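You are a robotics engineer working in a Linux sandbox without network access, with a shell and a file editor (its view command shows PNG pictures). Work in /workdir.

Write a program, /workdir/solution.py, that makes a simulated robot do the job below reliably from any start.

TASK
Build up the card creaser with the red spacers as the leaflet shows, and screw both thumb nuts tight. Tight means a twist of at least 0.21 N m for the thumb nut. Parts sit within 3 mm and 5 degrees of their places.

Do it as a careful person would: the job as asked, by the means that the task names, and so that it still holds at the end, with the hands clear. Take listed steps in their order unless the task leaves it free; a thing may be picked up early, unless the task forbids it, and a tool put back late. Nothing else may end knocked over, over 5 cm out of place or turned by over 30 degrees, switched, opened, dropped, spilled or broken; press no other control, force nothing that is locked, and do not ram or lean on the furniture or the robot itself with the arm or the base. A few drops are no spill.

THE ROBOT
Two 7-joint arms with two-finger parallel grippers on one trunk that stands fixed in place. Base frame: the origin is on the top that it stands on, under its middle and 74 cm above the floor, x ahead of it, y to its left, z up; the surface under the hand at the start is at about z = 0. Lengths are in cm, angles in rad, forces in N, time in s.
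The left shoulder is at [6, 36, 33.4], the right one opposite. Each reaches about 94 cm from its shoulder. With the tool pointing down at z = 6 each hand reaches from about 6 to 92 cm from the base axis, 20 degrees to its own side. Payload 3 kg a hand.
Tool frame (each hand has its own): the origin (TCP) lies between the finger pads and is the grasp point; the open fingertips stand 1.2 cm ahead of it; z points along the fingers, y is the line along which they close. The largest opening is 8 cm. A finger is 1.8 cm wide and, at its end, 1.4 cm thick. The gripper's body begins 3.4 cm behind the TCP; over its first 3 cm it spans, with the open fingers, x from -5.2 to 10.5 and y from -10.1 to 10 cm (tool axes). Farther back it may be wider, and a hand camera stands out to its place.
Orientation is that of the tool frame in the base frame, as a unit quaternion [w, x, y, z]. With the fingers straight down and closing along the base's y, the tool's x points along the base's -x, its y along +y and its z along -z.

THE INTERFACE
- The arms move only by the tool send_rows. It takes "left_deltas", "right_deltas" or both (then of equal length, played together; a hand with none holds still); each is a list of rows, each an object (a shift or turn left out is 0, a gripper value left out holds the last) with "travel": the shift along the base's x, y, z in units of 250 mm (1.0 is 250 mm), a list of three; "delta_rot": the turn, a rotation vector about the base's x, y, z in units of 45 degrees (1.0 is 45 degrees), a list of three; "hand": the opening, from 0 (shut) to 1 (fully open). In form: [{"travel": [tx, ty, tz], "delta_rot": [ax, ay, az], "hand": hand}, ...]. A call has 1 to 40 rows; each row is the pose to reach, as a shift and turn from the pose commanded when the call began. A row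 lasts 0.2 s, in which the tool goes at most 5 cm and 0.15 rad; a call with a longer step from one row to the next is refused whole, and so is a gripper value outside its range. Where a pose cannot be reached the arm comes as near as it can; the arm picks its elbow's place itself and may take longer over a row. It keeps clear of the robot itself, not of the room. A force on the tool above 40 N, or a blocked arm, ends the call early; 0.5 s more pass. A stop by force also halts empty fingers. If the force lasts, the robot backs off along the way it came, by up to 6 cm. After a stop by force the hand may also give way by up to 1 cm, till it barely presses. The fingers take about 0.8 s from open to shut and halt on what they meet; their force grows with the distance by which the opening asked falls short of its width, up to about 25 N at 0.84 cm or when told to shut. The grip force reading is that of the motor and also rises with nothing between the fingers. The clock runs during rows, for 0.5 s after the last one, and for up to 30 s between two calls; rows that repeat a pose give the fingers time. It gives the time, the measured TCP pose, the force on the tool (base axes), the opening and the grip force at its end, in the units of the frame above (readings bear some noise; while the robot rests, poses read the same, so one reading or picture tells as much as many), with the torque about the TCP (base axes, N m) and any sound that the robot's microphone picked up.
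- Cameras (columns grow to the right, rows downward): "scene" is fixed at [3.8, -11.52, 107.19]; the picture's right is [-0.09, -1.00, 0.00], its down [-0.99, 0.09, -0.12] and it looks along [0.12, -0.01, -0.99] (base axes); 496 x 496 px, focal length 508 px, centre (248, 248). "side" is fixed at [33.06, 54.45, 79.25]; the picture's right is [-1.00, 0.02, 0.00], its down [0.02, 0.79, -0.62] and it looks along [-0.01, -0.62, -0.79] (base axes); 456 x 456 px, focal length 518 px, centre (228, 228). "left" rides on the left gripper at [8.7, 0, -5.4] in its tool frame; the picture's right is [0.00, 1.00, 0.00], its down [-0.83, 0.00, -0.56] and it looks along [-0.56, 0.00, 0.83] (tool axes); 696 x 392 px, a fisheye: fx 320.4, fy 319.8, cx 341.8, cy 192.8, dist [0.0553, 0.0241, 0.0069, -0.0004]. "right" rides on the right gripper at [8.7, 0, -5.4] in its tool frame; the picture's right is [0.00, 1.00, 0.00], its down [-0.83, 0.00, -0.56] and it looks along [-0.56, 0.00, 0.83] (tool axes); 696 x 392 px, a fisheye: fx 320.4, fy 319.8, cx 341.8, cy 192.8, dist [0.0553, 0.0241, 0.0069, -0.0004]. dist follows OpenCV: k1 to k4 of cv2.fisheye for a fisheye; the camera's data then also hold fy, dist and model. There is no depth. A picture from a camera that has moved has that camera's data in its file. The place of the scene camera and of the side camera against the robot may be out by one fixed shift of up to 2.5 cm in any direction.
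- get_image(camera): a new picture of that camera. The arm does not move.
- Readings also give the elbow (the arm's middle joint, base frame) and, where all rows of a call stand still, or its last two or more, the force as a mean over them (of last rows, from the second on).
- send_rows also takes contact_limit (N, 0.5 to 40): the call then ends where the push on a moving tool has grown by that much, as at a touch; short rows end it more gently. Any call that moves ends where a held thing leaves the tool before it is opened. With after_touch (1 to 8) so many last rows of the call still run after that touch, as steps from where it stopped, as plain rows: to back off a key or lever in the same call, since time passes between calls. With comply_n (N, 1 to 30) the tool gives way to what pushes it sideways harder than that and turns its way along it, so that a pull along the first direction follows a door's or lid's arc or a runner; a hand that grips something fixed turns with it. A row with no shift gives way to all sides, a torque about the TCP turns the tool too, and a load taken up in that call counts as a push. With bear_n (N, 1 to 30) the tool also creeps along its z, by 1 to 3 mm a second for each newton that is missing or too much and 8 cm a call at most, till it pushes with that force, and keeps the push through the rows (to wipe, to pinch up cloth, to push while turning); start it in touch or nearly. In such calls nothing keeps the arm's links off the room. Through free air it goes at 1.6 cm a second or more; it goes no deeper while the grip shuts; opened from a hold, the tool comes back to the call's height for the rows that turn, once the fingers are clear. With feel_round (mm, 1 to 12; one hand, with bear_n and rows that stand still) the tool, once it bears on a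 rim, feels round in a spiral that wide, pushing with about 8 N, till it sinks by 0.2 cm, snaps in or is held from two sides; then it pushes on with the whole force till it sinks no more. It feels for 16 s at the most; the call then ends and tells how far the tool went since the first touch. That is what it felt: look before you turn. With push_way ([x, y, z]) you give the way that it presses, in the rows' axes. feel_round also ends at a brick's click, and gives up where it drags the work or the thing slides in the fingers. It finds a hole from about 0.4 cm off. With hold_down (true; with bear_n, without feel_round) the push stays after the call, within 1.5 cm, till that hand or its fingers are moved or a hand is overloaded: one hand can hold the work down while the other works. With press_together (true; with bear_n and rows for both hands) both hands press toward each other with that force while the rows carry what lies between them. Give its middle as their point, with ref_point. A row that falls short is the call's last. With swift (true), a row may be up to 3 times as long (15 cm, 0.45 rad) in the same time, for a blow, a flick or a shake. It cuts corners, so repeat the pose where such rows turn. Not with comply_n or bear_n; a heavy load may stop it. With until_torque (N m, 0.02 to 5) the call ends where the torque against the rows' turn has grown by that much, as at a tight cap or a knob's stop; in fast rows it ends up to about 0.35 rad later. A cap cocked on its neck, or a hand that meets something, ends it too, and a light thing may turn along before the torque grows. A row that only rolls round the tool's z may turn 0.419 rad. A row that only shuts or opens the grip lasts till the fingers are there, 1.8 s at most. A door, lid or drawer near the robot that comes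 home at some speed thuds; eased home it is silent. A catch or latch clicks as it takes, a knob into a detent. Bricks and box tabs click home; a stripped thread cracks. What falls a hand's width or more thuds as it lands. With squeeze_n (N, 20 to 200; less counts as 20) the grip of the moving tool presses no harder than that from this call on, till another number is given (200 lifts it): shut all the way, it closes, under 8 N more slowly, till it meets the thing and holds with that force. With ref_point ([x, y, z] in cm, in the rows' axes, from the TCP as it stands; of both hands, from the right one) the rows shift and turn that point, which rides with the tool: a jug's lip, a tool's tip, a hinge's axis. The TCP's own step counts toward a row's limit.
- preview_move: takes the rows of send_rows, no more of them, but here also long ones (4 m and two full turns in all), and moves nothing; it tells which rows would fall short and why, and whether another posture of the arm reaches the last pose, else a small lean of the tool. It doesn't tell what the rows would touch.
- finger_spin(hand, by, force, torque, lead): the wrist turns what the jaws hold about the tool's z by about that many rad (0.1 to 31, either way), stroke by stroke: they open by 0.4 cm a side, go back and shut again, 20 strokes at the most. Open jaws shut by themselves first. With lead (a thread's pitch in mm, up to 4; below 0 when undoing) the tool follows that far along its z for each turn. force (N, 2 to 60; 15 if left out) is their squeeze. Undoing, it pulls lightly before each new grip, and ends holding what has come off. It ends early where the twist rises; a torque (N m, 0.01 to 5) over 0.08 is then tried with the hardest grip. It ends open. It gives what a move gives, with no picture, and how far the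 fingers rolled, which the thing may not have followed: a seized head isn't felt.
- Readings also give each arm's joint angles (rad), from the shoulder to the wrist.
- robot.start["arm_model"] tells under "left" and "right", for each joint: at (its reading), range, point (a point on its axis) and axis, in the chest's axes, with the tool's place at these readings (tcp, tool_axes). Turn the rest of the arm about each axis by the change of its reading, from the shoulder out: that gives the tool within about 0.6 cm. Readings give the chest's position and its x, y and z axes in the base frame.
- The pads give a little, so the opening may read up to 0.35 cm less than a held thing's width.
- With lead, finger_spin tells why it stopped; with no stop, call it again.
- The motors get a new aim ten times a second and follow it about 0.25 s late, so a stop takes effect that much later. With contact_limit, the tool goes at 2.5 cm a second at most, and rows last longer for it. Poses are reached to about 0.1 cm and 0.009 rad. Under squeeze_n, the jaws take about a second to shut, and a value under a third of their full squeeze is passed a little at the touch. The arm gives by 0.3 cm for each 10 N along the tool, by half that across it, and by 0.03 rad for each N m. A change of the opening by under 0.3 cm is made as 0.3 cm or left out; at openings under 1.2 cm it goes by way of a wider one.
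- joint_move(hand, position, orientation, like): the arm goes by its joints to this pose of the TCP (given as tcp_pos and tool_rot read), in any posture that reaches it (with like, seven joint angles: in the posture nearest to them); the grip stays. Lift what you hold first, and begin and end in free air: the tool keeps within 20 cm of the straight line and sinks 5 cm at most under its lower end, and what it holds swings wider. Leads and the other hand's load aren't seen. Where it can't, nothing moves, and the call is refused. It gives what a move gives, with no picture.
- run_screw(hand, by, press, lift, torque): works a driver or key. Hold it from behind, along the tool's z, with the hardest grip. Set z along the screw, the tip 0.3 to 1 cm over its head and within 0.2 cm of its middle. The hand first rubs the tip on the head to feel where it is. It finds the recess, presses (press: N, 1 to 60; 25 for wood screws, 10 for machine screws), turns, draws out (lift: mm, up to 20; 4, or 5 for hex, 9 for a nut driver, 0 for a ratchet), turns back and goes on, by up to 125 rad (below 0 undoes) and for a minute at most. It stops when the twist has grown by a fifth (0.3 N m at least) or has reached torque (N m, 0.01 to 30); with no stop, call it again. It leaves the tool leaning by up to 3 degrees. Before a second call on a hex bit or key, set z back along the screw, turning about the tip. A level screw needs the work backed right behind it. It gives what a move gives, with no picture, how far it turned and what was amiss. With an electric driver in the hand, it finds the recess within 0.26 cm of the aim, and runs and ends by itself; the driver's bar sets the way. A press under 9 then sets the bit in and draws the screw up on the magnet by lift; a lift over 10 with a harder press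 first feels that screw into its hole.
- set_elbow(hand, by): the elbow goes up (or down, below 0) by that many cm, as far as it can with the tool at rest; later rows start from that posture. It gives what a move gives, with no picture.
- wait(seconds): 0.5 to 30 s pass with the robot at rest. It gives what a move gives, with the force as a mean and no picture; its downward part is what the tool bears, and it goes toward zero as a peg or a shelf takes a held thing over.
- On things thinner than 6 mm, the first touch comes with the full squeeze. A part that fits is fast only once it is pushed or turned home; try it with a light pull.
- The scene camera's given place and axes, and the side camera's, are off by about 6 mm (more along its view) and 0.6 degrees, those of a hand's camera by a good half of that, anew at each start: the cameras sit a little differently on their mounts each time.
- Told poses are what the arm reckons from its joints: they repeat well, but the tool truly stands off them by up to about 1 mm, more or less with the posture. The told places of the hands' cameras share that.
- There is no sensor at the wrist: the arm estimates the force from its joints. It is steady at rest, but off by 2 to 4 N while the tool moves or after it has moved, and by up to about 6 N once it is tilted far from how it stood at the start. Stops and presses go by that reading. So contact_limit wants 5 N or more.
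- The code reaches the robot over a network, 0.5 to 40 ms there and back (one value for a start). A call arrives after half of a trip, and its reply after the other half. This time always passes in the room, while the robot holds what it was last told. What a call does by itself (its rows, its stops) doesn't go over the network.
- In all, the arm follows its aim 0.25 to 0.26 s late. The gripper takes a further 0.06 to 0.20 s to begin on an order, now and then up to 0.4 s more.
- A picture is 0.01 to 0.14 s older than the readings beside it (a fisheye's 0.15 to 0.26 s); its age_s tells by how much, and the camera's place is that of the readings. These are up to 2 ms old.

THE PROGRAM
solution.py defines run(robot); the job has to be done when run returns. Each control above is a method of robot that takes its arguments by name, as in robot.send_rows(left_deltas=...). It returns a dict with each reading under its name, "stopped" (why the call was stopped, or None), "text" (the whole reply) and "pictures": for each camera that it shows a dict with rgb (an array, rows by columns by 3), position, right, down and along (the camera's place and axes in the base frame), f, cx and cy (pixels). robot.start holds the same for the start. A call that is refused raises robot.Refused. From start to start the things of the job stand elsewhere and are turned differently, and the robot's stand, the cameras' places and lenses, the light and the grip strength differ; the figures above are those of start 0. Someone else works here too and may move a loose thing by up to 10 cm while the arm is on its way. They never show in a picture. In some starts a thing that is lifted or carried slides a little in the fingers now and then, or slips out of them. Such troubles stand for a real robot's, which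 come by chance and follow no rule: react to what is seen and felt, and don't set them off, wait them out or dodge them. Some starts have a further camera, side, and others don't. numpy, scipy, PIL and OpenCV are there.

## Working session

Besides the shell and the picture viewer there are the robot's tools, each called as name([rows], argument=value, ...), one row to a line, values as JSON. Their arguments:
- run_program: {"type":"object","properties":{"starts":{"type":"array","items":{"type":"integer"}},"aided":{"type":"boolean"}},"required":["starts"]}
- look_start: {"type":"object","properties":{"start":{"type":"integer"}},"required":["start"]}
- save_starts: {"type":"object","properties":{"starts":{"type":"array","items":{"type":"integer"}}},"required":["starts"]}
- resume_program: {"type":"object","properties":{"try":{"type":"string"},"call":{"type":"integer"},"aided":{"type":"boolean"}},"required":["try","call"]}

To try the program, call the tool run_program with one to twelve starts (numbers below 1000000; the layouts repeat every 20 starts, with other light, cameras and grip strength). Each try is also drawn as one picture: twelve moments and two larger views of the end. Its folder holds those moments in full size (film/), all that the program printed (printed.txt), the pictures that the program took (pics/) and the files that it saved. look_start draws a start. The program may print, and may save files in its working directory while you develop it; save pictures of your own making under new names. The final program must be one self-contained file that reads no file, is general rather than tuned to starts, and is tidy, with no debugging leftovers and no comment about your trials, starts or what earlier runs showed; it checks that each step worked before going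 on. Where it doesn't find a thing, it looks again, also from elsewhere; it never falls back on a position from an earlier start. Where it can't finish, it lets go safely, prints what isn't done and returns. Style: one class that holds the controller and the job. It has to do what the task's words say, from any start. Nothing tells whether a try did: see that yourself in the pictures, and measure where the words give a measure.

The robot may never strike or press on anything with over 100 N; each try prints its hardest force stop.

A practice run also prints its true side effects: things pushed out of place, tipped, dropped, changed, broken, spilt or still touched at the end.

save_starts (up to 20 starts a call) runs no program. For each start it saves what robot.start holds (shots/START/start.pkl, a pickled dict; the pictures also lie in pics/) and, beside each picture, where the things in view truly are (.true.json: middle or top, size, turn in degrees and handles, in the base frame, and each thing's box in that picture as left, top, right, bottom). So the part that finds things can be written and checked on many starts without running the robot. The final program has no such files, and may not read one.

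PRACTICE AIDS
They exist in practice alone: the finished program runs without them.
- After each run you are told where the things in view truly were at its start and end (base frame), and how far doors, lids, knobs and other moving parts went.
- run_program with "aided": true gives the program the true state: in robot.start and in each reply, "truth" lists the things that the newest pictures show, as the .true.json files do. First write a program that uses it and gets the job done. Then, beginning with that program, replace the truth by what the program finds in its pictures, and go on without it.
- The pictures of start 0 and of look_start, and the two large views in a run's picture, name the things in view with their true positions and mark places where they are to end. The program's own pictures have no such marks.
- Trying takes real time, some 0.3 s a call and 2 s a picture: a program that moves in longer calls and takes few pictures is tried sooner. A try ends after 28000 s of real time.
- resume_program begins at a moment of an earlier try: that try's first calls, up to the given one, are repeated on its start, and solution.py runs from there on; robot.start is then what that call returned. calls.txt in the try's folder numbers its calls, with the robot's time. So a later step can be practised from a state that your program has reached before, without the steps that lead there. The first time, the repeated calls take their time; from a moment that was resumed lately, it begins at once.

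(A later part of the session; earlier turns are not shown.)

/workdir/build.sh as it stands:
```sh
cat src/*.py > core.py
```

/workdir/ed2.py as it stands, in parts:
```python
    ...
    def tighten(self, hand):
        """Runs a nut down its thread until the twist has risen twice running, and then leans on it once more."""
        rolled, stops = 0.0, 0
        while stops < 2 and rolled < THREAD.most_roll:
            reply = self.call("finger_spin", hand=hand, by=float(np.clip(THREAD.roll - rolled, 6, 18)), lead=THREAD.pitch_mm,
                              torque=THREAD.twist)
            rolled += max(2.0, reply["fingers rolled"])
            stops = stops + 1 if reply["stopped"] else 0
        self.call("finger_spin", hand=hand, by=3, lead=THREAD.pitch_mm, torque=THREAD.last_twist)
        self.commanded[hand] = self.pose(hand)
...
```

```bash
cd /workdir; cat > ed1.py <<'E'
import re,glob
def find(test):
    fs=[f for f in sorted(glob.glob('src/*.py')) if test(open(f).read())]; assert len(fs)==1,fs; return fs[0]
def sub(*x):
    a,b=x[-2:]
    try: f=find(lambda s:a in s)
    except AssertionError as e: raise SystemExit(f'sub {a!r} {e}')
    s=open(f).read(); assert s.count(a)==1,(f,a,s.count(a)); open(f,'w').write(s.replace(a,b))
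def method(*x):
    name,new=x[-2:]; f=find(lambda s:'    def '+name+'(' in s)
    s=open(f).read(); m=re.search(r'^(    @\w+\n)?    def '+name+r'\(.*?(?=^\n*    (?:def |@|# -----)|^\n*def |^\n*\Z)',s,re.S|re.M); assert m,name
    open(f,'w').write(s[:m.start()]+new.strip('\n')+('\n' if new.strip() else '')+s[m.end()+(0 if new.strip() else 1):])
E
sed -i "/LEAST_MERIT = 0.63/d" ed2.py; python ed2.py && sh build.sh && grep -n "self.move(\|self.rows(\|^LEAST" core.py && python -c "import core" && sed -n 240,275p core.py
export OMP_NUM_THREADS=1; (python t4.py 0 1 2 3 4 5 6 7 8 9 > o1.txt &  python t4.py 10 11 12 13 14 15 16 17 18 19 > o2.txt; wait); cat o1.txt o2.txt
```

```text
79:LEAST_MERIT = 0.6
258:        stopped = self.call("send_rows", **{hand + "_deltas": self.rows(hand, place, axes, step)}, **options)["stopped"]
935:        rows = self.rows(way.hand, place, axes, step=0.4)
940:            self.move(way.hand, place, axes, step=0.4, contact_limit=8)
948:        self.move(hand, place - APPROACH * axes[:, 2], step=1.5)
1071:        return self.move(hand, self.pose(hand)[0] + 0.6 * UP, step=0.06, contact_limit=7) is not None
1087:            self.move(hand, np.r_[place[:2], max(place[2], lowest)], step=0.13, contact_limit=FITTING_PUSH)
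1093:            self.move(hand, place + (SHAFT_TIP + 1.5 - foot) * UP, step=0.5, contact_limit=15)
1098:        self.move(hand, self.commanded[hand][0] * [1, 1, 0] + (SHAFT_TIP + 5) * UP, step=1.5)

    def joints(self, hand):
        return np.array(self.state[hand + "_joint angles"], float)

    def opening(self, hand):
        return self.state[hand + "_opening"]

    def rows(self, hand, place, axes=None, step=2.5):
        """Rows that lead in a straight line from the pose last commanded to a new one."""
        origin, tool = self.commanded[hand]
        turn = np.zeros(3) if axes is None else Rotation.from_matrix(axes @ tool.T).as_rotvec()
        count = min(40, int(max(np.linalg.norm(place - origin) / step, np.linalg.norm(turn) / 0.12)) + 1)
        return [{"travel": ((place - origin) * k / count / 25).tolist(),
                 "delta_rot": (turn * min(1, 0.12 * k / (np.linalg.norm(turn) + 1e-9)) / (np.pi / 4)).tolist()}
                for k in range(1, count + 1)]

    def move(self, hand, place, axes=None, step=2.5, **options):
        """Moves in a straight line and returns why the move was stopped, if it was."""
        stopped = self.call("send_rows", **{hand + "_deltas": self.rows(hand, place, axes, step)}, **options)["stopped"]
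        self.note_command(hand, place, self.commanded[hand][1] if axes is None else axes, stopped)
        return stopped

    def note_command(self, hand, place, axes, stopped):
        """Keeps the commanded pose, which the arm follows more steadily than corrections from its readings."""
        arrived = not stopped and np.linalg.norm(self.pose(hand)[0] - place) < 0.4
        self.commanded[hand] = (place, axes) if arrived else self.pose(hand)

    def set_jaws(self, hand, opening):
        self.call("send_rows", **{hand + "_deltas": [{"hand": float(np.clip(opening / 8, 0, 1))}]})

    def swing_to(self, hand, joints, place=None, axes=None):
        """Goes by the joints, in legs short enough to stay on the path that was checked."""
        start = self.joints(hand)
        legs = int(np.abs(joints - start)[:6].max() / 0.8) + 1
        for leg, like in enumerate(np.linspace(start, joints, legs + 1)[1:], 1):
            tcp, tool = (value[0] for value in self.forward(hand, like[None])[2:])
0 14 -3.0 l0l1r0r1 collar[10, -24]?r/t51/g0.2 collar[16, 1]R?l/t12/g0.5 6s
1 14 7.0 l1r0r1  4s
2 14 -3.0 l0l1r0r1 collar[14, 26]?l/t48/g0.4 5s
3 14 7.0 l1r0r1 nut[29, -2]Rr/t-10/g0.7 5s
4 14 -13.0 l0l1 roller[17, -29]?l/t-18/g0.2 8s
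5 13 -3.0 l0l1r0r1  4s
6 14 -3.0 l0l1r0r1 wheel[10, 1]!r/t-24/g0.4 7s
7 14 -3.0 l0l1r0r1 roller[11, 0]!r/t-24/g0.2 nut[15, -25]l/t-20/g0.5 8s
8 14 -13.0 l0l1  2s
9 13 -3.0 l0l1r0r1 collar[14, 3]R?r/t0/g0.9 4s
10 14 7.0 l1r0r1 wheel[16, 21]?r/t-5/g0.8 12s
11 14 -3.0 l0l1r0r1 collar[11, 2]?r/t-14/g0.3 collar[13, -5]R?l/t-10/g1.0 collar[14, -23]l/t-20/g0.7 8s
12 14 -3.0 l0l1r0r1  7s
13 14 7.0 l1r0r1 bridge[31, 0]?l/t0/g0.4/sw0.5 collar[17, -30]?r/t48/g0.2 8s
14 14 -13.0 l0l1  2s
15 14 -3.0 l0l1r0r1 bridge[14, 3]?r/t35/g0.3 3s
16 13 -3.0 l0l1r0r1 collar[11, 22]r/t-20/g0.7 1s
17 14 -3.0 l0l1r0r1 bridge[8, 10]l/t-20/g0.5 nut[42, -12]r/t24/g0.5 2s
18 13 -13.0 l0l1 bridge[31, -5]r/t24/g0.6 6s
19 14 7.0 l1r0r1 collar[4, 22]r/t-24/g0.7 9s/workdir/ed2.py:198: DeprecationWarning: 'count' is passed as positional argument
  s=re.sub(r"    def settle.*?\n.*?\n","",s,1)
```

```bash
cd /workdir; python - <<'E'
from ed1 import *
sub('rolled += max(2.0, reply["fingers rolled"])','rolled += max(2.0, float(reply.get("fingers rolled", 6)))')
E
sh build.sh
```

```text
(no output)
```

run_program(starts=[9,8,16,12,5,1], aided=true)

```text
start 9: the program ran to its end; ended at 949 s after 606 calls; force stops 0; side effects: none; picture: runs/020_start9/film.png
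truly, at the start (base frame, cm): steel collar middle [29.9, -17.4, 0.6], turned -40.0 degrees; creasing wheel middle [19.9, 17.5, 0.8], turned -87.0 degrees; long spacer middle [20.9, 9.7, 2.4], turned -143.0 degrees; creasing wheel middle [45.8, 32.0, 0.8], turned -175.0 degrees; steel collar middle [32.6, 10.4, 0.6], turned -128.0 degrees; steel collar middle [35.0, -9.1, 0.6], turned 79.0 degrees; rubber roller middle [37.1, -31.5, 0.8], turned 13.0 degrees; long spacer middle [49.6, -32.9, 2.4], turned -20.0 degrees; rubber roller middle [13.2, -16.4, 0.8], turned 96.0 degrees; steel collar middle [14.3, 2.6, 0.6], turned 81.0 degrees; shaft bridge middle [40.4, 21.1, 0.5], turned -135.0 degrees; thumb nut middle [21.5, -28.5, 0.9], turned 68.0 degrees; thumb nut middle [40.9, -18.2, 0.9], turned 103.0 degrees; creaser leaflet middle [57.0, -5.6, 13.3], turned -92.0 degrees
truly, at the end (base frame, cm): steel collar middle [23.5, -0.2, 11.2], turned -25.0 degrees; creasing wheel middle [23.5, -0.1, 9.8], turned -117.0 degrees; long spacer middle [23.5, -0.1, 6.6], turned 157.0 degrees; creasing wheel middle [23.5, -0.2, 3.4], turned 137.0 degrees; steel collar middle [23.5, -0.2, 2.0], turned -173.0 degrees; steel collar middle [23.5, -5.9, 2.0], turned 65.0 degrees; rubber roller middle [23.5, -5.8, 9.8], turned 28.0 degrees; long spacer middle [23.5, -5.8, 6.6], turned -5.0 degrees; rubber roller middle [23.5, -5.8, 3.4], turned 126.0 degrees; steel collar middle [23.5, -5.9, 11.2], turned 35.0 degrees; shaft bridge middle [23.5, -3.0, 12.4], turned -90.0 degrees; thumb nut middle [23.4, -27.0, 0.9], turned 54.0 degrees; thumb nut middle [23.5, -0.1, 13.8], turned -79.0 degrees
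[70] Setback: the collar is no longer where it was.
[509] Setback: the left arm has no clear way to [ 22. -28.   9.].
[522] Setback: the left arm has no clear way to [ 22. -28.   9.].
[534] Setback: the left arm has no clear way to [ 22. -28.   9.].
[546] Setback: the left arm has no clear way to [ 22. -28.   9.].
[555] Setback: the left arm has no clear way to [ 22. -28.   9.].
[566] Setback: the left arm has no clear way to [ 23. -29.   8.].
[595] Setback: the left arm has no clear way to [ 24. -27.   9.].
[604] Setback: the left arm has no clear way to [ 24. -27.   9.].
[606] Not done: nut
real 728 s

start 8: the program ran to its end; ended at 1177 s after 824 calls; force stops 0; side effects: none; picture: runs/020_start8/film.png
truly, at the start (base frame, cm): steel collar middle [38.4, -1.4, 0.6], turned 107.0 degrees; creasing wheel middle [23.3, 11.3, 0.8], turned 1.0 degrees; long spacer middle [33.6, 17.5, 2.4], turned 90.0 degrees; creasing wheel middle [11.3, -13.0, 0.8], turned -83.0 degrees; steel collar middle [32.1, -10.9, 0.6], turned -82.0 degrees; steel collar middle [23.1, 1.5, 0.6], turned 34.0 degrees; rubber roller middle [42.4, -43.4, 0.8], turned -173.0 degrees; long spacer middle [32.8, -36.9, 2.4], turned 96.0 degrees; rubber roller middle [32.3, -28.1, 0.8], turned -15.0 degrees; steel collar middle [32.4, -0.2, 0.6], turned -161.0 degrees; shaft bridge middle [20.5, -33.4, 0.5], turned -169.0 degrees; thumb nut middle [44.9, 17.6, 0.9], turned 16.0 degrees; thumb nut middle [16.5, 4.1, 0.9], turned -50.0 degrees; creaser leaflet middle [57.6, -14.5, 13.3], turned -91.0 degrees; short spacer middle [25.0, -45.0, 1.6], turned -90.0 degrees
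truly, at the end (base frame, cm): steel collar middle [38.4, -1.4, 0.6], turned 107.0 degrees; creasing wheel middle [23.5, -10.1, 3.4], turned 169.0 degrees; long spacer middle [23.5, -10.1, 6.6], turned 75.0 degrees; creasing wheel middle [23.5, -10.2, 9.8], turned -105.0 degrees; steel collar middle [23.5, -10.2, 2.0], turned -22.0 degrees; steel collar middle [23.5, -15.9, 2.0], turned 49.0 degrees; rubber roller middle [42.8, -42.9, 0.8], turned 178.0 degrees; long spacer middle [23.5, -15.8, 6.6], turned -16.0 degrees; rubber roller middle [23.5, -15.8, 3.4], turned -3.0 degrees; steel collar middle [32.4, -0.2, 0.6], turned -161.0 degrees; shaft bridge middle [20.5, -33.4, 0.5], turned -169.0 degrees; thumb nut middle [44.9, 17.6, 0.9], turned 16.0 degrees; thumb nut middle [16.5, 4.1, 0.9], turned -50.0 degrees
[103] Setback: the wheel is no longer where it was.
[138] Setback: the left arm has no clear way to [ 7. -8.  8.].
[150] Setback: the wheel is not between the fingers.
[182] Setback: the wheel is not between the fingers.
[244] Setback: the wheel slipped out of the fingers.
[384] Setback: the spacer slipped out of the fingers.
[443] Setback: the spacer is no longer where it was.
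[517] Setback: the wheel slipped out of the fingers.
[582] Setback: the roller is not between the fingers.
[615] Setback: the roller is not between the fingers.
[648] Setback: the roller is not between the fingers.
[682] Setback: the roller is not between the fingers.
[715] Setback: the roller is not between the fingers.
[749] Setback: the roller is not between the fingers.
[787] Setback: the roller slipped out of the fingers.
[822] Setback: the roller is not between the fingers.
[824] Not done: roller, collar, collar, bridge, nut, nut
real 860 s

start 16: the program ran to its end; ended at 1735 s after 800 calls; force stops 0; side effects: none; picture: runs/020_start16/film.png
truly, at the start (base frame, cm): steel collar middle [11.4, 22.4, 0.6], turned -65.0 degrees; creasing wheel middle [40.7, 17.9, 0.8], turned -73.0 degrees; long spacer middle [20.4, 26.4, 2.4], turned -163.0 degrees; creasing wheel middle [31.3, 22.0, 0.8], turned -84.0 degrees; steel collar middle [41.6, -14.0, 0.6], turned 32.0 degrees; steel collar middle [39.4, -6.7, 0.6], turned -105.0 degrees; rubber roller middle [25.2, -21.4, 0.8], turned -138.0 degrees; long spacer middle [32.3, -26.1, 2.4], turned 89.0 degrees; rubber roller middle [12.6, -4.3, 0.8], turned -56.0 degrees; steel collar middle [27.2, 10.3, 0.6], turned 153.0 degrees; shaft bridge middle [8.6, -12.3, 0.5], turned 10.0 degrees; thumb nut middle [35.9, -13.9, 0.9], turned 34.0 degrees; thumb nut middle [34.0, -19.4, 0.9], turned 98.0 degrees; creaser leaflet middle [57.9, 1.6, 13.3], turned -96.0 degrees
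truly, at the end (base frame, cm): steel collar middle [23.5, -5.9, 11.2], turned -19.0 degrees; creasing wheel middle [23.5, -0.1, 3.4], turned -112.0 degrees; long spacer middle [23.5, -5.9, 6.6], turned 76.0 degrees; creasing wheel middle [23.5, -0.1, 9.8], turned -100.0 degrees; steel collar middle [23.5, -0.1, 11.2], turned -58.0 degrees; steel collar middle [23.5, -5.9, 2.0], turned -44.0 degrees; rubber roller middle [23.5, -5.8, 9.8], turned -123.0 degrees; long spacer middle [23.5, -0.2, 6.6], turned 105.0 degrees; rubber roller middle [23.5, -5.8, 3.4], turned -160.0 degrees; steel collar middle [23.5, -0.1, 2.0], turned 156.0 degrees; shaft bridge middle [23.5, -3.0, 12.4], turned 90.0 degrees; thumb nut middle [23.5, -0.1, 13.8], turned -73.0 degrees; thumb nut middle [23.5, -5.8, 13.8], turned 14.0 degrees
[533] Setback: the left arm has no clear way to [24. -6. 19.].
[533] Setback: no nut is to be seen.
[579] Setback: no nut is to be seen.
[623] Setback: no nut is to be seen.
[667] Setback: no nut is to be seen.
[711] Setback: no nut is to be seen.
[755] Setback: no nut is to be seen.
[799] Setback: no nut is to be seen.
[800] Not done: nut
real 1269 s

start 12: the program ran to its end; ended at 573 s after 441 calls; force stops 0; side effects: none; picture: runs/020_start12/film.png
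truly, at the start (base frame, cm): steel collar middle [20.4, 13.6, 0.6], turned -108.0 degrees; creasing wheel middle [45.2, 28.6, 0.8], turned 157.0 degrees; long spacer middle [34.1, 37.7, 2.4], turned -20.0 degrees; creasing wheel middle [28.5, 17.9, 0.8], turned 143.0 degrees; steel collar middle [39.8, 8.3, 0.6], turned 57.0 degrees; steel collar middle [19.3, -38.4, 0.6], turned 30.0 degrees; rubber roller middle [31.4, -16.3, 0.8], turned -139.0 degrees; long spacer middle [31.1, -26.8, 2.4], turned -49.0 degrees; rubber roller middle [20.6, -22.7, 0.8], turned 123.0 degrees; steel collar middle [31.5, -4.6, 0.6], turned 155.0 degrees; shaft bridge middle [40.5, -0.6, 0.5], turned -76.0 degrees; thumb nut middle [11.9, 3.1, 0.9], turned -150.0 degrees; thumb nut middle [16.7, -11.1, 0.9], turned 98.0 degrees; creaser leaflet middle [58.7, -2.5, 13.3], turned -90.0 degrees; short spacer middle [25.0, 29.0, 1.6], turned -90.0 degrees
truly, at the end (base frame, cm): steel collar middle [23.5, -5.8, 2.0], turned -121.0 degrees; creasing wheel middle [23.5, -0.1, 9.8], turned 112.0 degrees; long spacer middle [23.5, -5.8, 6.6], turned -34.0 degrees; creasing wheel middle [23.5, -0.1, 3.4], turned 128.0 degrees; steel collar middle [23.5, -0.1, 11.2], turned 13.0 degrees; steel collar middle [23.5, -27.0, 0.6], turned 67.0 degrees; rubber roller middle [23.5, -5.8, 3.4], turned -123.0 degrees; long spacer middle [23.5, -0.1, 6.6], turned -34.0 degrees; rubber roller middle [23.5, -5.8, 9.8], turned 137.0 degrees; steel collar middle [23.5, -0.1, 2.0], turned -132.0 degrees; shaft bridge middle [40.5, -0.6, 0.5], turned -76.0 degrees; thumb nut middle [11.9, 3.1, 0.9], turned -150.0 degrees; thumb nut middle [16.7, -11.1, 0.9], turned 98.0 degrees
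[364] Setback: the left arm has no clear way to [ 24. -27.   8.].
[373] Setback: the left arm has no clear way to [ 24. -27.   8.].
[386] Setback: the left arm has no clear way to [ 24. -27.   8.].
[395] Setback: the left arm has no clear way to [ 24. -27.   8.].
[407] Setback: the left arm has no clear way to [ 24. -27.   8.].
[416] Setback: the left arm has no clear way to [ 24. -27.   8.].
[428] Setback: the left arm has no clear way to [ 24. -27.   8.].
[439] Setback: the left arm has no clear way to [ 24. -27.   8.].
[441] Not done: collar, bridge, nut, nut
real 463 s

start 5: the program ran to its end; ended at 1243 s after 714 calls; force stops 0; side effects: none; picture: runs/020_start5/film.png
truly, at the start (base frame, cm): steel collar middle [29.7, 8.5, 0.6], turned -47.0 degrees; creasing wheel middle [11.3, 5.5, 0.8], turned 179.0 degrees; long spacer middle [38.8, 28.8, 2.4], turned 48.0 degrees; creasing wheel middle [32.1, 31.4, 0.8], turned 177.0 degrees; steel collar middle [32.8, 3.1, 0.6], turned 173.0 degrees; steel collar middle [23.8, -20.5, 0.6], turned -41.0 degrees; rubber roller middle [32.3, -29.3, 0.8], turned -72.0 degrees; long spacer middle [22.2, -29.2, 2.4], turned 98.0 degrees; rubber roller middle [47.4, -32.4, 0.8], turned 121.0 degrees; steel collar middle [30.5, -5.3, 0.6], turned -132.0 degrees; shaft bridge middle [33.2, -16.5, 0.5], turned -75.0 degrees; thumb nut middle [41.9, -2.0, 0.9], turned -176.0 degrees; thumb nut middle [15.0, -19.7, 0.9], turned 105.0 degrees; creaser leaflet middle [57.2, 1.2, 13.3], turned -87.0 degrees
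truly, at the end (base frame, cm): steel collar middle [23.5, -0.2, 11.2], turned -49.0 degrees; creasing wheel middle [23.5, -0.2, 3.4], turned -120.0 degrees; long spacer middle [23.5, -0.1, 6.6], turned 3.0 degrees; creasing wheel middle [23.5, -0.1, 9.8], turned 52.0 degrees; steel collar middle [23.5, -0.1, 2.0], turned -160.0 degrees; steel collar middle [23.5, -5.9, 11.2], turned -11.0 degrees; rubber roller middle [23.5, -5.9, 3.4], turned -32.0 degrees; long spacer middle [23.5, -5.9, 6.6], turned 123.0 degrees; rubber roller middle [23.5, -5.9, 9.8], turned 167.0 degrees; steel collar middle [23.5, -5.9, 2.0], turned -57.0 degrees; shaft bridge middle [23.5, -3.0, 12.4], turned -90.0 degrees; thumb nut middle [23.5, -0.1, 13.8], turned 17.0 degrees; thumb nut middle [23.5, -5.8, 13.8], turned -13.0 degrees
[155] Setback: the wheel is not between the fingers.
[195] Setback: the wheel slipped out of the fingers.
[288] Setback: the left arm has no clear way to [ 22. -29.  11.].
[297] Setback: the left arm has no clear way to [ 22. -29.  11.].
[307] Setback: the left arm has no clear way to [ 22. -29.  11.].
[316] Setback: the left arm has no clear way to [ 22. -29.  11.].
[326] Setback: the left arm has no clear way to [ 22. -29.  11.].
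[367] Setback: the left arm has no clear way to [ 22. -29.  11.].
[377] Setback: the left arm has no clear way to [ 23. -27.  11.].
[521] Setback: the collar slipped out of the fingers.
[714] The creaser is built and both nuts are tight.
real 951 s

start 1: the program ran to its end; ended at 1221 s after 671 calls; force stops 0; side effects: none; picture: runs/020_start1/film.png
truly, at the start (base frame, cm): steel collar middle [31.4, 37.9, 0.6], turned 99.0 degrees; creasing wheel middle [6.8, 12.4, 0.8], turned -142.0 degrees; long spacer middle [26.6, 27.3, 2.4], turned -90.0 degrees; creasing wheel middle [44.9, 43.7, 0.8], turned -177.0 degrees; steel collar middle [30.4, 21.7, 0.6], turned 65.0 degrees; steel collar middle [11.8, -18.0, 0.6], turned 159.0 degrees; rubber roller middle [32.6, -29.4, 0.8], turned -173.0 degrees; long spacer middle [24.4, -14.2, 2.4], turned 86.0 degrees; rubber roller middle [37.4, -0.4, 0.8], turned -109.0 degrees; steel collar middle [37.6, 25.9, 0.6], turned -167.0 degrees; shaft bridge middle [38.6, 12.1, 0.5], turned 113.0 degrees; thumb nut middle [47.0, 26.4, 0.9], turned 103.0 degrees; thumb nut middle [21.3, -8.1, 0.9], turned -55.0 degrees; creaser leaflet middle [58.4, -3.3, 13.3], turned -87.0 degrees; short spacer middle [25.0, 39.0, 1.6], turned -90.0 degrees
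truly, at the end (base frame, cm): steel collar middle [23.5, 4.2, 11.2], turned 144.0 degrees; creasing wheel middle [23.5, 9.9, 9.8], turned -141.0 degrees; long spacer middle [23.5, 4.2, 6.6], turned -60.0 degrees; creasing wheel middle [23.5, 9.9, 3.4], turned -116.0 degrees; steel collar middle [23.5, 9.9, 2.0], turned 166.0 degrees; steel collar middle [23.5, 9.9, 11.2], turned 173.0 degrees; rubber roller middle [23.5, 4.1, 9.8], turned -74.0 degrees; long spacer middle [23.5, 9.8, 6.6], turned 103.0 degrees; rubber roller middle [23.5, 4.2, 3.4], turned -104.0 degrees; steel collar middle [23.5, 4.1, 2.0], turned 167.0 degrees; shaft bridge middle [23.5, 7.0, 12.4], turned 90.0 degrees; thumb nut middle [23.5, 4.2, 13.8], turned 13.0 degrees; thumb nut middle [23.5, 9.9, 13.8], turned -137.0 degrees
[583] Setback: the nut has turned in the fingers.
[671] The creaser is built and both nuts are tight.
real 916 s
```

```bash
cd /workdir; cut -c1-175 runs/020_start8/trace.txt | sed -n '1,140p' | grep -v "fit pick \[[0-9]*\] "
```

```text
[43 t60 r58] SURVEY [ 23.44 -13.01   0.7 ] {'l0': [0.3, 0.1, 0.4], 'l1': [0.4, 0.1, 0.9]} missing [] bri20.5,-33.4/0.97 sho24.9,-45.0/0.96 spa32.8,-36.9/0.96 nut16.5,4.1/0.96 
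[43 t60 r59] PICK collar [ 32.03 -10.84   0.6 ] left [210.   0.] gap 2.2
[48 t71 r65]     seek pick 12 [ 32.06 -10.93   0.6 ] d [ 0.35 -0.92  0.  ] rot [0. 0. 0.] [0.89] 0.89
[52 t76 r69]     fit pick [12, 13] [ 32.1  -10.91   0.66] d [0.34 0.2  0.56] rot [0. 0. 0.] [0.9  0.84]
[56 t80 r72]   held [0.07 0.01 0.67] open 2.67
[61 t86 r78]     fit inspect_hold [15] [ 23.48 -10.19  16.25] d [ 0.06 -0.2   0.37] rot [-0.  0. -0.] [0.8]
[63 t95 r84]   ON collar (0,) [ 23.51 -10.28  10.74] err [ 0.55 -0.53 80.29]
[70 t102 r90]     fit height_on_shaft [16, 17] [ 23.45 -10.2    1.89] d [-0.14 -0.46 -1.44] rot [0. 0. 0.] [0.57 0.69]
[70 t102 r90] PICK collar [23.07  1.52  0.6 ] left [255.   0.] gap 2.5
[75 t108 r94]     seek pick 18 [23.12  1.48  0.6 ] d [ 0.47 -0.37  0.  ] rot [0. 0. 0.] [0.89] 0.89
[79 t114 r99]     fit pick [18, 19] [23.15  1.51  0.67] d [0.32 0.27 0.69] rot [0. 0. 0.] [0.86 0.86]
[83 t117 r102]   held [0.01 0.01 0.69] open 2.65
[88 t122 r108]     fit inspect_hold [21] [ 23.49 -15.86  16.23] d [-0.24 -0.04  0.27] rot [ 0.  -0.2  0. ] [0.74]
[90 t132 r117]   ON collar (1,) [ 23.51 -15.87  10.67] err [ 0.36 -0.02 78.9 ]
[97 t139 r123]     fit height_on_shaft [22, 23] [ 23.46 -15.91   1.96] d [-0.24 -0.59 -1.31] rot [0. 0. 0.] [0.51 0.67]
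[97 t139 r123] PICK wheel [ 11.22 -13.05   0.8 ] left [330.   0.] gap 1.8
[103 t148 r130]     seek pick 24 [ 10.7  -12.43   0.8 ] d [-5.19  6.2   0.  ] rot [0. 0. 0.] [0.02] 0.0
[103 t148 r130] >>> Setback: the wheel is no longer where it was.
[127 t182 r158] SURVEY [ 23.44 -13.01   0.7 ] {'l0': [0.3, 0.1, 0.4], 'l1': [0.4, 0.1, 0.9]} missing [] bri20.5,-33.5/0.99 sho25.0,19.0/0.96 spa32.8,-36.9/0.96 sho24.9,-45.0/0
[127 t182 r159] PICK wheel [ 7.09 -7.66  0.8 ] left [150.   0.] gap 0.0
[138 t196 r167] >>> Setback: the left arm has no clear way to [ 7. -8.  8.].
[138 t196 r168] PICK wheel [23.24 11.32  0.8 ] right [90.  0.] gap 2.2
[145 t207 r175]     seek pick 31 [23.13 10.87  0.8 ] d [-1.14 -4.44  0.  ] rot [0. 0. 0.] [0.82] 0.82
[149 t212 r179]     fit pick [31, 32] [23.13 10.87  0.77] d [-0.03 -0.03 -0.33] rot [0. 0. 0.] [0.78 0.39]
[150 t214 r180] >>> Setback: the wheel is not between the fingers.
[172 t245 r204] SURVEY [ 23.44 -13.01   0.7 ] {'l0': [0.3, 0.1, 0.4], 'l1': [0.4, 0.1, 0.9]} missing [] bri20.5,-33.5/0.99 spa33.6,17.5/0.97 nut16.5,4.1/0.96 nut44.9,17.7/0.96
[172 t245 r205] PICK wheel [23.24 11.32  0.8 ] right [75.  0.] gap 2.3
[177 t254 r210]     seek pick 39 [23.05 10.94  0.8 ] d [-1.87 -3.78  0.  ] rot [0. 0. 0.] [0.84] 0.84
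[181 t260 r213]     fit pick [39, 40] [23.04 10.94  0.77] d [-0.06 -0.01 -0.3 ] rot [0. 0. 0.] [0.8  0.44]
[182 t261 r214] >>> Setback: the wheel is not between the fingers.
[204 t293 r237] SURVEY [ 23.44 -13.01   0.7 ] {'l0': [0.3, 0.1, 0.4], 'l1': [0.4, 0.1, 0.9]} missing [] bri20.5,-33.4/0.99 spa33.6,17.5/0.97 nut16.5,4.1/0.97 sho25.0,19.1/0.94
[204 t293 r238] PICK wheel [23.24 11.33  0.8 ] right [60.  0.] gap 2.1
[209 t302 r243]     seek pick 47 [22.96 11.    0.8 ] d [-2.84 -3.23  0.  ] rot [0. 0. 0.] [0.84] 0.84
[213 t307 r247]     fit pick [47, 48] [22.95 11.    0.77] d [-0.07 -0.01 -0.34] rot [0. 0. 0.] [0.83 0.48]
[217 t311 r251]   held [0.01 0.07 0.62] open 5.52
[219 t312 r252]     fit inspect_hold [50] [22.84 11.    7.74] d [ 0.53  0.58 -0.33] rot [-0.  -0.8 -0. ] [0.87]
[224 t320 r258]   SETDOWN [35.44  8.99  0.8 ]
[224 t320 r258] PICK wheel [35.44  8.99  0.8 ] left [240.   0.] gap 2.2
[231 t329 r263]     seek pick 51 [35.5   9.38  0.8 ] d [0.64 3.91 0.  ] rot [0. 0. 0.] [0.88] 0.88
[235 t334 r266]     fit pick [51, 52] [35.52  9.38  0.8 ] d [ 0.16 -0.02  0.04] rot [0. 0. 0.] [0.85 0.91]
[239 t338 r271]     send_rows STOP stopped in row 5 (left hand): the held thing left the tool; the comman [35.46  9.43  8.3 ] [-0.2, 0.4, 1.1]  open 3.86
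[239 t338 r271]   held [0.   0.01 0.56] open 3.86
[244 t344 r274] >>> Setback: the wheel slipped out of the fingers.
[268 t378 r301] SURVEY [ 23.44 -13.01   0.7 ] {'l0': [0.3, 0.1, 0.4], 'l1': [0.4, 0.1, 0.9]} missing [] bri20.5,-33.5/1.00 nut16.5,4.1/0.97 spa33.6,17.5/0.95 sho25.0,19.0/0.94
[268 t378 r301] PICK wheel [34.43  9.96  0.8 ] left [135.   0.] gap 1.4
[273 t389 r307]     seek pick 61 [34.44  9.9   0.8 ] d [ 0.04 -0.52  0.  ] rot [0. 0. 0.] [0.84] 0.84
[277 t394 r310]     fit pick [61, 62] [34.45  9.86  0.87] d [ 0.14 -0.44  0.65] rot [0. 0. 0.] [0.82 0.88]
[281 t398 r314]   held [0.05 0.04 0.47] open 5.41
[286 t406 r321]     fit inspect_hold [64] [ 23.41 -10.19  16.39] d [-0.62 -0.14  0.05] rot [-0. -0. -0.] [0.86]
[288 t415 r328]   ON wheel (0,) [ 23.48 -10.14  10.68] err [ 0.54  0.69 67.68]
[295 t423 r334]     fit height_on_shaft [65, 66] [ 23.49 -10.17   3.39] d [ 0.26 -0.19 -0.48] rot [0. 0. 0.] [0.7  0.72]
[295 t423 r334] PICK roller [ 32.27 -28.1    0.8 ] left [255.   0.] gap 1.7
[300 t428 r337]     seek pick 67 [ 32.31 -28.13   0.8 ] d [ 0.39 -0.24  0.  ] rot [0. 0. 0.] [0.81] 0.8
[304 t433 r341]     fit pick [67, 68] [ 32.33 -28.11   0.83] d [0.24 0.12 0.34] rot [0. 0. 0.] [0.8  0.84]
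[308 t438 r345]   held [-0.01  0.01  0.53] open 5.52
[313 t443 r350]     fit inspect_hold [70] [ 23.47 -15.87  16.49] d [-0.11 -0.13  0.22] rot [-0.   0.2 -0. ] [0.78]
[315 t452 r356]   ON roller (1,) [ 23.51 -15.82  10.73] err [ 0.41  0.24 67.15]
[322 t460 r361]     fit height_on_shaft [71, 72] [ 23.47 -15.89   3.45] d [-0.17 -0.35 -0.37] rot [0. 0. 0.] [0.56 0.56]
[322 t460 r361] PICK spacer [33.59 17.52  2.4 ] left [285.   0.] gap 3.9
[326 t464 r364]     seek pick 73 [33.61 17.46  2.4 ] d [ 0.16 -0.63  0.  ] rot [0. 0. 0.] [0.78] 0.78
[330 t469 r367]     fit pick [73, 74] [33.62 17.48  2.42] d [0.13 0.19 0.18] rot [0. 0. 0.] [0.8  0.85]
[334 t473 r372]   held [-0.03 -0.    1.84] open 2.46
[338 t477 r378]     fit inspect_hold [76] [ 23.42 -10.17  18.05] d [-0.17 -0.23 -0.15] rot [-0.   0.1 -0. ] [0.89]
[340 t486 r388]   ON spacer (0,) [ 23.49 -10.14  10.75] err [ 0.24 -0.16 22.71]
[347 t494 r394]     fit height_on_shaft [77, 78] [ 23.47 -10.19   6.68] d [ 0.01 -0.32  0.41] rot [0. 0. 0.] [0.72 0.78]
[347 t494 r394] PICK spacer [ 32.79 -36.88   2.4 ] left [270. -10.] gap 1.6
[352 t500 r398]     seek pick 79 [ 32.85 -36.89   2.4 ] d [ 0.6 -0.1  0. ] rot [0. 0. 0.] [0.8] 0.8
[356 t505 r401]     fit pick [79, 80] [ 32.86 -36.85   2.45] d [0.07 0.35 0.55] rot [0. 0. 0.] [0.78 0.83]
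[360 t508 r405]   held [0.32 0.01 1.72] open 2.53
[362 t509 r406]     fit inspect_hold [82] [ 32.8  -35.66   9.31] d [-0.29  0.12  0.04] rot [ 0.   0.2 -0. ] [0.91]
[367 t518 r413]   SETDOWN [ 35.44 -23.01   2.4 ]
[367 t518 r413] PICK spacer [ 35.44 -23.01   2.4 ] left [255.   0.] gap 2.4
[371 t520 r415]     seek pick 83 [ 35.41 -23.02   2.4 ] d [-0.26 -0.12  0.  ] rot [0. 0. 0.] [0.79] 0.79
[375 t526 r418]     fit pick [83, 84] [ 35.44 -23.     2.44] d [0.3  0.22 0.44] rot [0. 0. 0.] [0.77 0.84]
[379 t530 r422]     send_rows STOP stopped in row 5 (left hand): the held thing left the tool; the comman [ 35.42 -23.05  11.2 ] [-0.8, -0.2, 0.8]  open 0.0
[379 t530 r422]   held [-0.02  0.    1.77] open 0.0
[384 t534 r425] >>> Setback: the spacer slipped out of the fingers.
[408 t568 r451] SURVEY [ 23.44 -13.01   0.7 ] {'l0': [0.3, 0.1, 0.4], 'l1': [0.4, 0.1, 0.9]} missing [] bri20.5,-33.4/0.98 nut16.5,4.1/0.96 sho25.0,19.0/0.95 sho24.9,-45.0/0.9
[408 t568 r451] PICK spacer [ 37.14 -21.66   1.3 ] right [ 39. -22.] gap 0.5
[417 t586 r460]     seek pick 93 [ 36.67 -22.     1.3 ] d [-4.73 -3.33  0.  ] rot [ 0.   0.  -0.4] [0.71] 0.71
[421 t591 r464]     fit pick [93, 94] [ 36.82 -21.83   1.13] d [ 1.59  1.67 -1.73] rot [0.  0.  0.7] [0.75 0.65]
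[425 t595 r468]   held [-1.18  0.05  0.97] open 2.46
[427 t596 r469]     fit inspect_hold [96] [ 34.74 -23.41   7.47] d [-0.07  0.6   1.87] rot [0.  2.2 0. ] [0.63]
[431 t606 r478]     send_rows STOP stopped in row 18 (right hand): the force on the tool changed by as mu [ 39.09 -17.46   4.57] [-1.4, -0.3, 1.4]  open 2.46
[432 t607 r480]     send_rows STOP stopped in row 2 (right hand): the force on the tool changed by as muc [ 39.09 -17.44   4.57] [-0.9, 0.2, 1.8]  open 2.46
[434 t610 r481]   SETDOWN [ 39.44 -17.01   2.4 ]
[434 t610 r481] PICK spacer [ 39.44 -17.01   2.4 ] left [240.   0.] gap 1.6
[443 t621 r488]     seek pick 97 [ 38.82 -17.8    2.4 ] d [-6.22 -7.91  0.  ] rot [0. 0. 0.] [0.3] 0.3
[443 t621 r488] >>> Setback: the spacer is no longer where it was.
[466 t655 r511] SURVEY [ 23.44 -13.01   0.7 ] {'l0': [0.3, 0.1, 0.4], 'l1': [0.4, 0.1, 0.9]} missing [] bri20.5,-33.5/0.99 nut16.4,4.1/0.97 spa38.5,-18.3/0.95 sho24.9,-45.0/0.
[466 t655 r511] PICK spacer [ 38.46 -18.32   2.4 ] left [270.   0.] gap 2.0
[474 t669 r519]     seek pick 104 [ 38.49 -18.36   2.4 ] d [ 0.35 -0.4   0.  ] rot [0. 0. 0.] [0.84] 0.84
[478 t674 r522]     fit pick [104, 105] [ 38.51 -18.32   2.46] d [0.2  0.32 0.59] rot [0. 0. 0.] [0.82 0.88]
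[482 t678 r526]   held [0.02 0.01 1.77] open 2.48
[486 t681 r530]     fit inspect_hold [107] [ 23.49 -15.86  18.04] d [-0.72 -0.03  0.35] rot [-0.   0.2  0. ] [0.86]
[488 t690 r539]   ON spacer (1,) [ 23.49 -15.84  10.74] err [ 0.13  0.35 22.81]
[495 t698 r545]     fit height_on_shaft [108, 109] [ 23.49 -15.87   6.59] d [ 0.06 -0.21 -1.  ] rot [0. 0. 0.] [0.77 0.74]
[495 t698 r545] PICK wheel [ 7.09 -7.65  0.8 ] left [ 0. 35.] gap 1.4
[501 t707 r549]     seek pick 110 [ 7.16 -7.65  0.8 ] d [ 0.7  -0.03  0.  ] rot [0. 0. 0.] [0.91] 0.91
[505 t712 r553]     fit pick [110, 111] [ 7.17 -7.64  0.85] d [0.1  0.08 0.47] rot [0. 0. 0.] [0.84 0.81]
[509 t716 r556]   held [-0.46  0.02  0.71] open 5.36
[511 t717 r558]     fit inspect_hold [113] [11.12 -7.64  6.54] d [-0.27 -0.11  0.23] rot [ 0.  -0.1  0. ] [0.86]
[516 t724 r562]     send_rows STOP stopped in row 4 (left hand): the held thing left the tool; the comman [40.2 -9.4  6.2] [0.2, -0.5, 3.4]  open 3.27
[517 t727 r564] >>> Setback: the wheel slipped out of the fingers.
[541 t762 r587] SURVEY [ 23.44 -13.01   0.7 ] {'l0': [0.3, 0.1, 0.4], 'l1': [0.4, 0.1, 0.9]} missing [] bri20.5,-33.5/1.00 nut16.5,4.1/0.98 sho25.0,19.0/0.96 sho24.9,-45.0/0.9
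[541 t762 r588] PICK wheel [40.38 -9.2   0.8 ] left [330.   0.] gap 2.1
[548 t775 r595]     seek pick 120 [40.38 -9.22  0.8 ] d [ 0.04 -0.21  0.  ] rot [0. 0. 0.] [0.89] 0.89
[552 t780 r598]     fit pick [120, 121] [40.38 -9.19  0.87] d [-0.    0.32  0.72] rot [0. 0. 0.] [0.75 0.89]
[556 t784 r602]   held [0.02 0.01 0.5 ] open 5.36
[561 t789 r606]     fit inspect_hold [123] [ 23.47 -10.23  16.37] d [-0.96 -0.25  0.27] rot [ 0. -0.  0.] [0.84]
[563 t799 r611]   ON wheel (0,) [ 23.49 -10.14  10.75] err [0.3  0.38 4.16]
[570 t806 r616]     fit height_on_shaft [124, 125] [ 23.45 -10.2    9.78] d [-0.2  -0.44 -0.58] rot [0. 0. 0.] [0.75 0.77]
[570 t806 r617] PICK roller [ 42.33 -43.42   0.8 ] right [45. 12.] gap 3.5
[577 t816 r622]     seek pick 126 [ 42.   -43.62   0.8 ] d [-3.25 -1.94  0.  ] rot [0. 0. 0.] [0.8] 0.8
[581 t821 r625]     fit pick [126, 127] [ 41.98 -43.64   0.85] d [-0.23 -0.22  0.49] rot [0. 0. 0.] [0.81 0.36]
[582 t823 r626] >>> Setback: the roller is not between the fingers.
[604 t854 r648] SURVEY [ 23.44 -13.01   0.7 ] {'l0': [0.3, 0.1, 0.4], 'l1': [0.4, 0.1, 0.9]} missing [] bri20.5,-33.5/1.00 nut16.5,4.1/0.97 sho25.0,19.0/0.95 sho24.9,-45.0/0.9
[604 t854 r649] PICK roller [ 42.33 -43.45   0.8 ] right [60. 12.] gap 3.2
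[610 t865 r654]     seek pick 134 [ 42.09 -43.69   0.8 ] d [-2.39 -2.4   0.  ] rot [0. 0. 0.] [0.77] 0.77
[614 t870 r658]     fit pick [134, 135] [ 42.04 -43.71   0.86] d [-0.53 -0.18  0.6 ] rot [0. 0. 0.] [0.77 0.41]
[615 t871 r659] >>> Setback: the roller is not between the fingers.
[637 t902 r683] SURVEY [ 23.44 -13.01   0.7 ] {'l0': [0.3, 0.1, 0.4], 'l1': [0.4, 0.1, 0.9]} missing [] bri20.5,-33.5/0.99 nut16.5,4.1/0.98 sho25.0,19.0/0.97 sho24.9,-45.0/0.9
[637 t902 r683] PICK roller [ 42.33 -43.43   0.8 ] right [30. 12.] gap 3.2
[643 t913 r688]     seek pick 142 [ 41.98 -43.53   0.8 ] d [-3.51 -1.    0.  ] rot [0. 0. 0.] [0.76] 0.76
[647 t918 r692]     fit pick [142, 143] [ 41.95 -43.54   0.87] d [-0.34 -0.1   0.66] rot [0. 0. 0.] [0.77 0.39]
[648 t919 r692] >>> Setback: the roller is not between the fingers.
[670 t950 r713] SURVEY [ 23.44 -13.01   0.7 ] {'l0': [0.3, 0.1, 0.4], 'l1': [0.4, 0.1, 0.9]} missing [] bri20.5,-33.5/0.99 sho25.0,19.0/0.97 nut16.5,4.1/0.96 nut44.9,17.6/0.94
```

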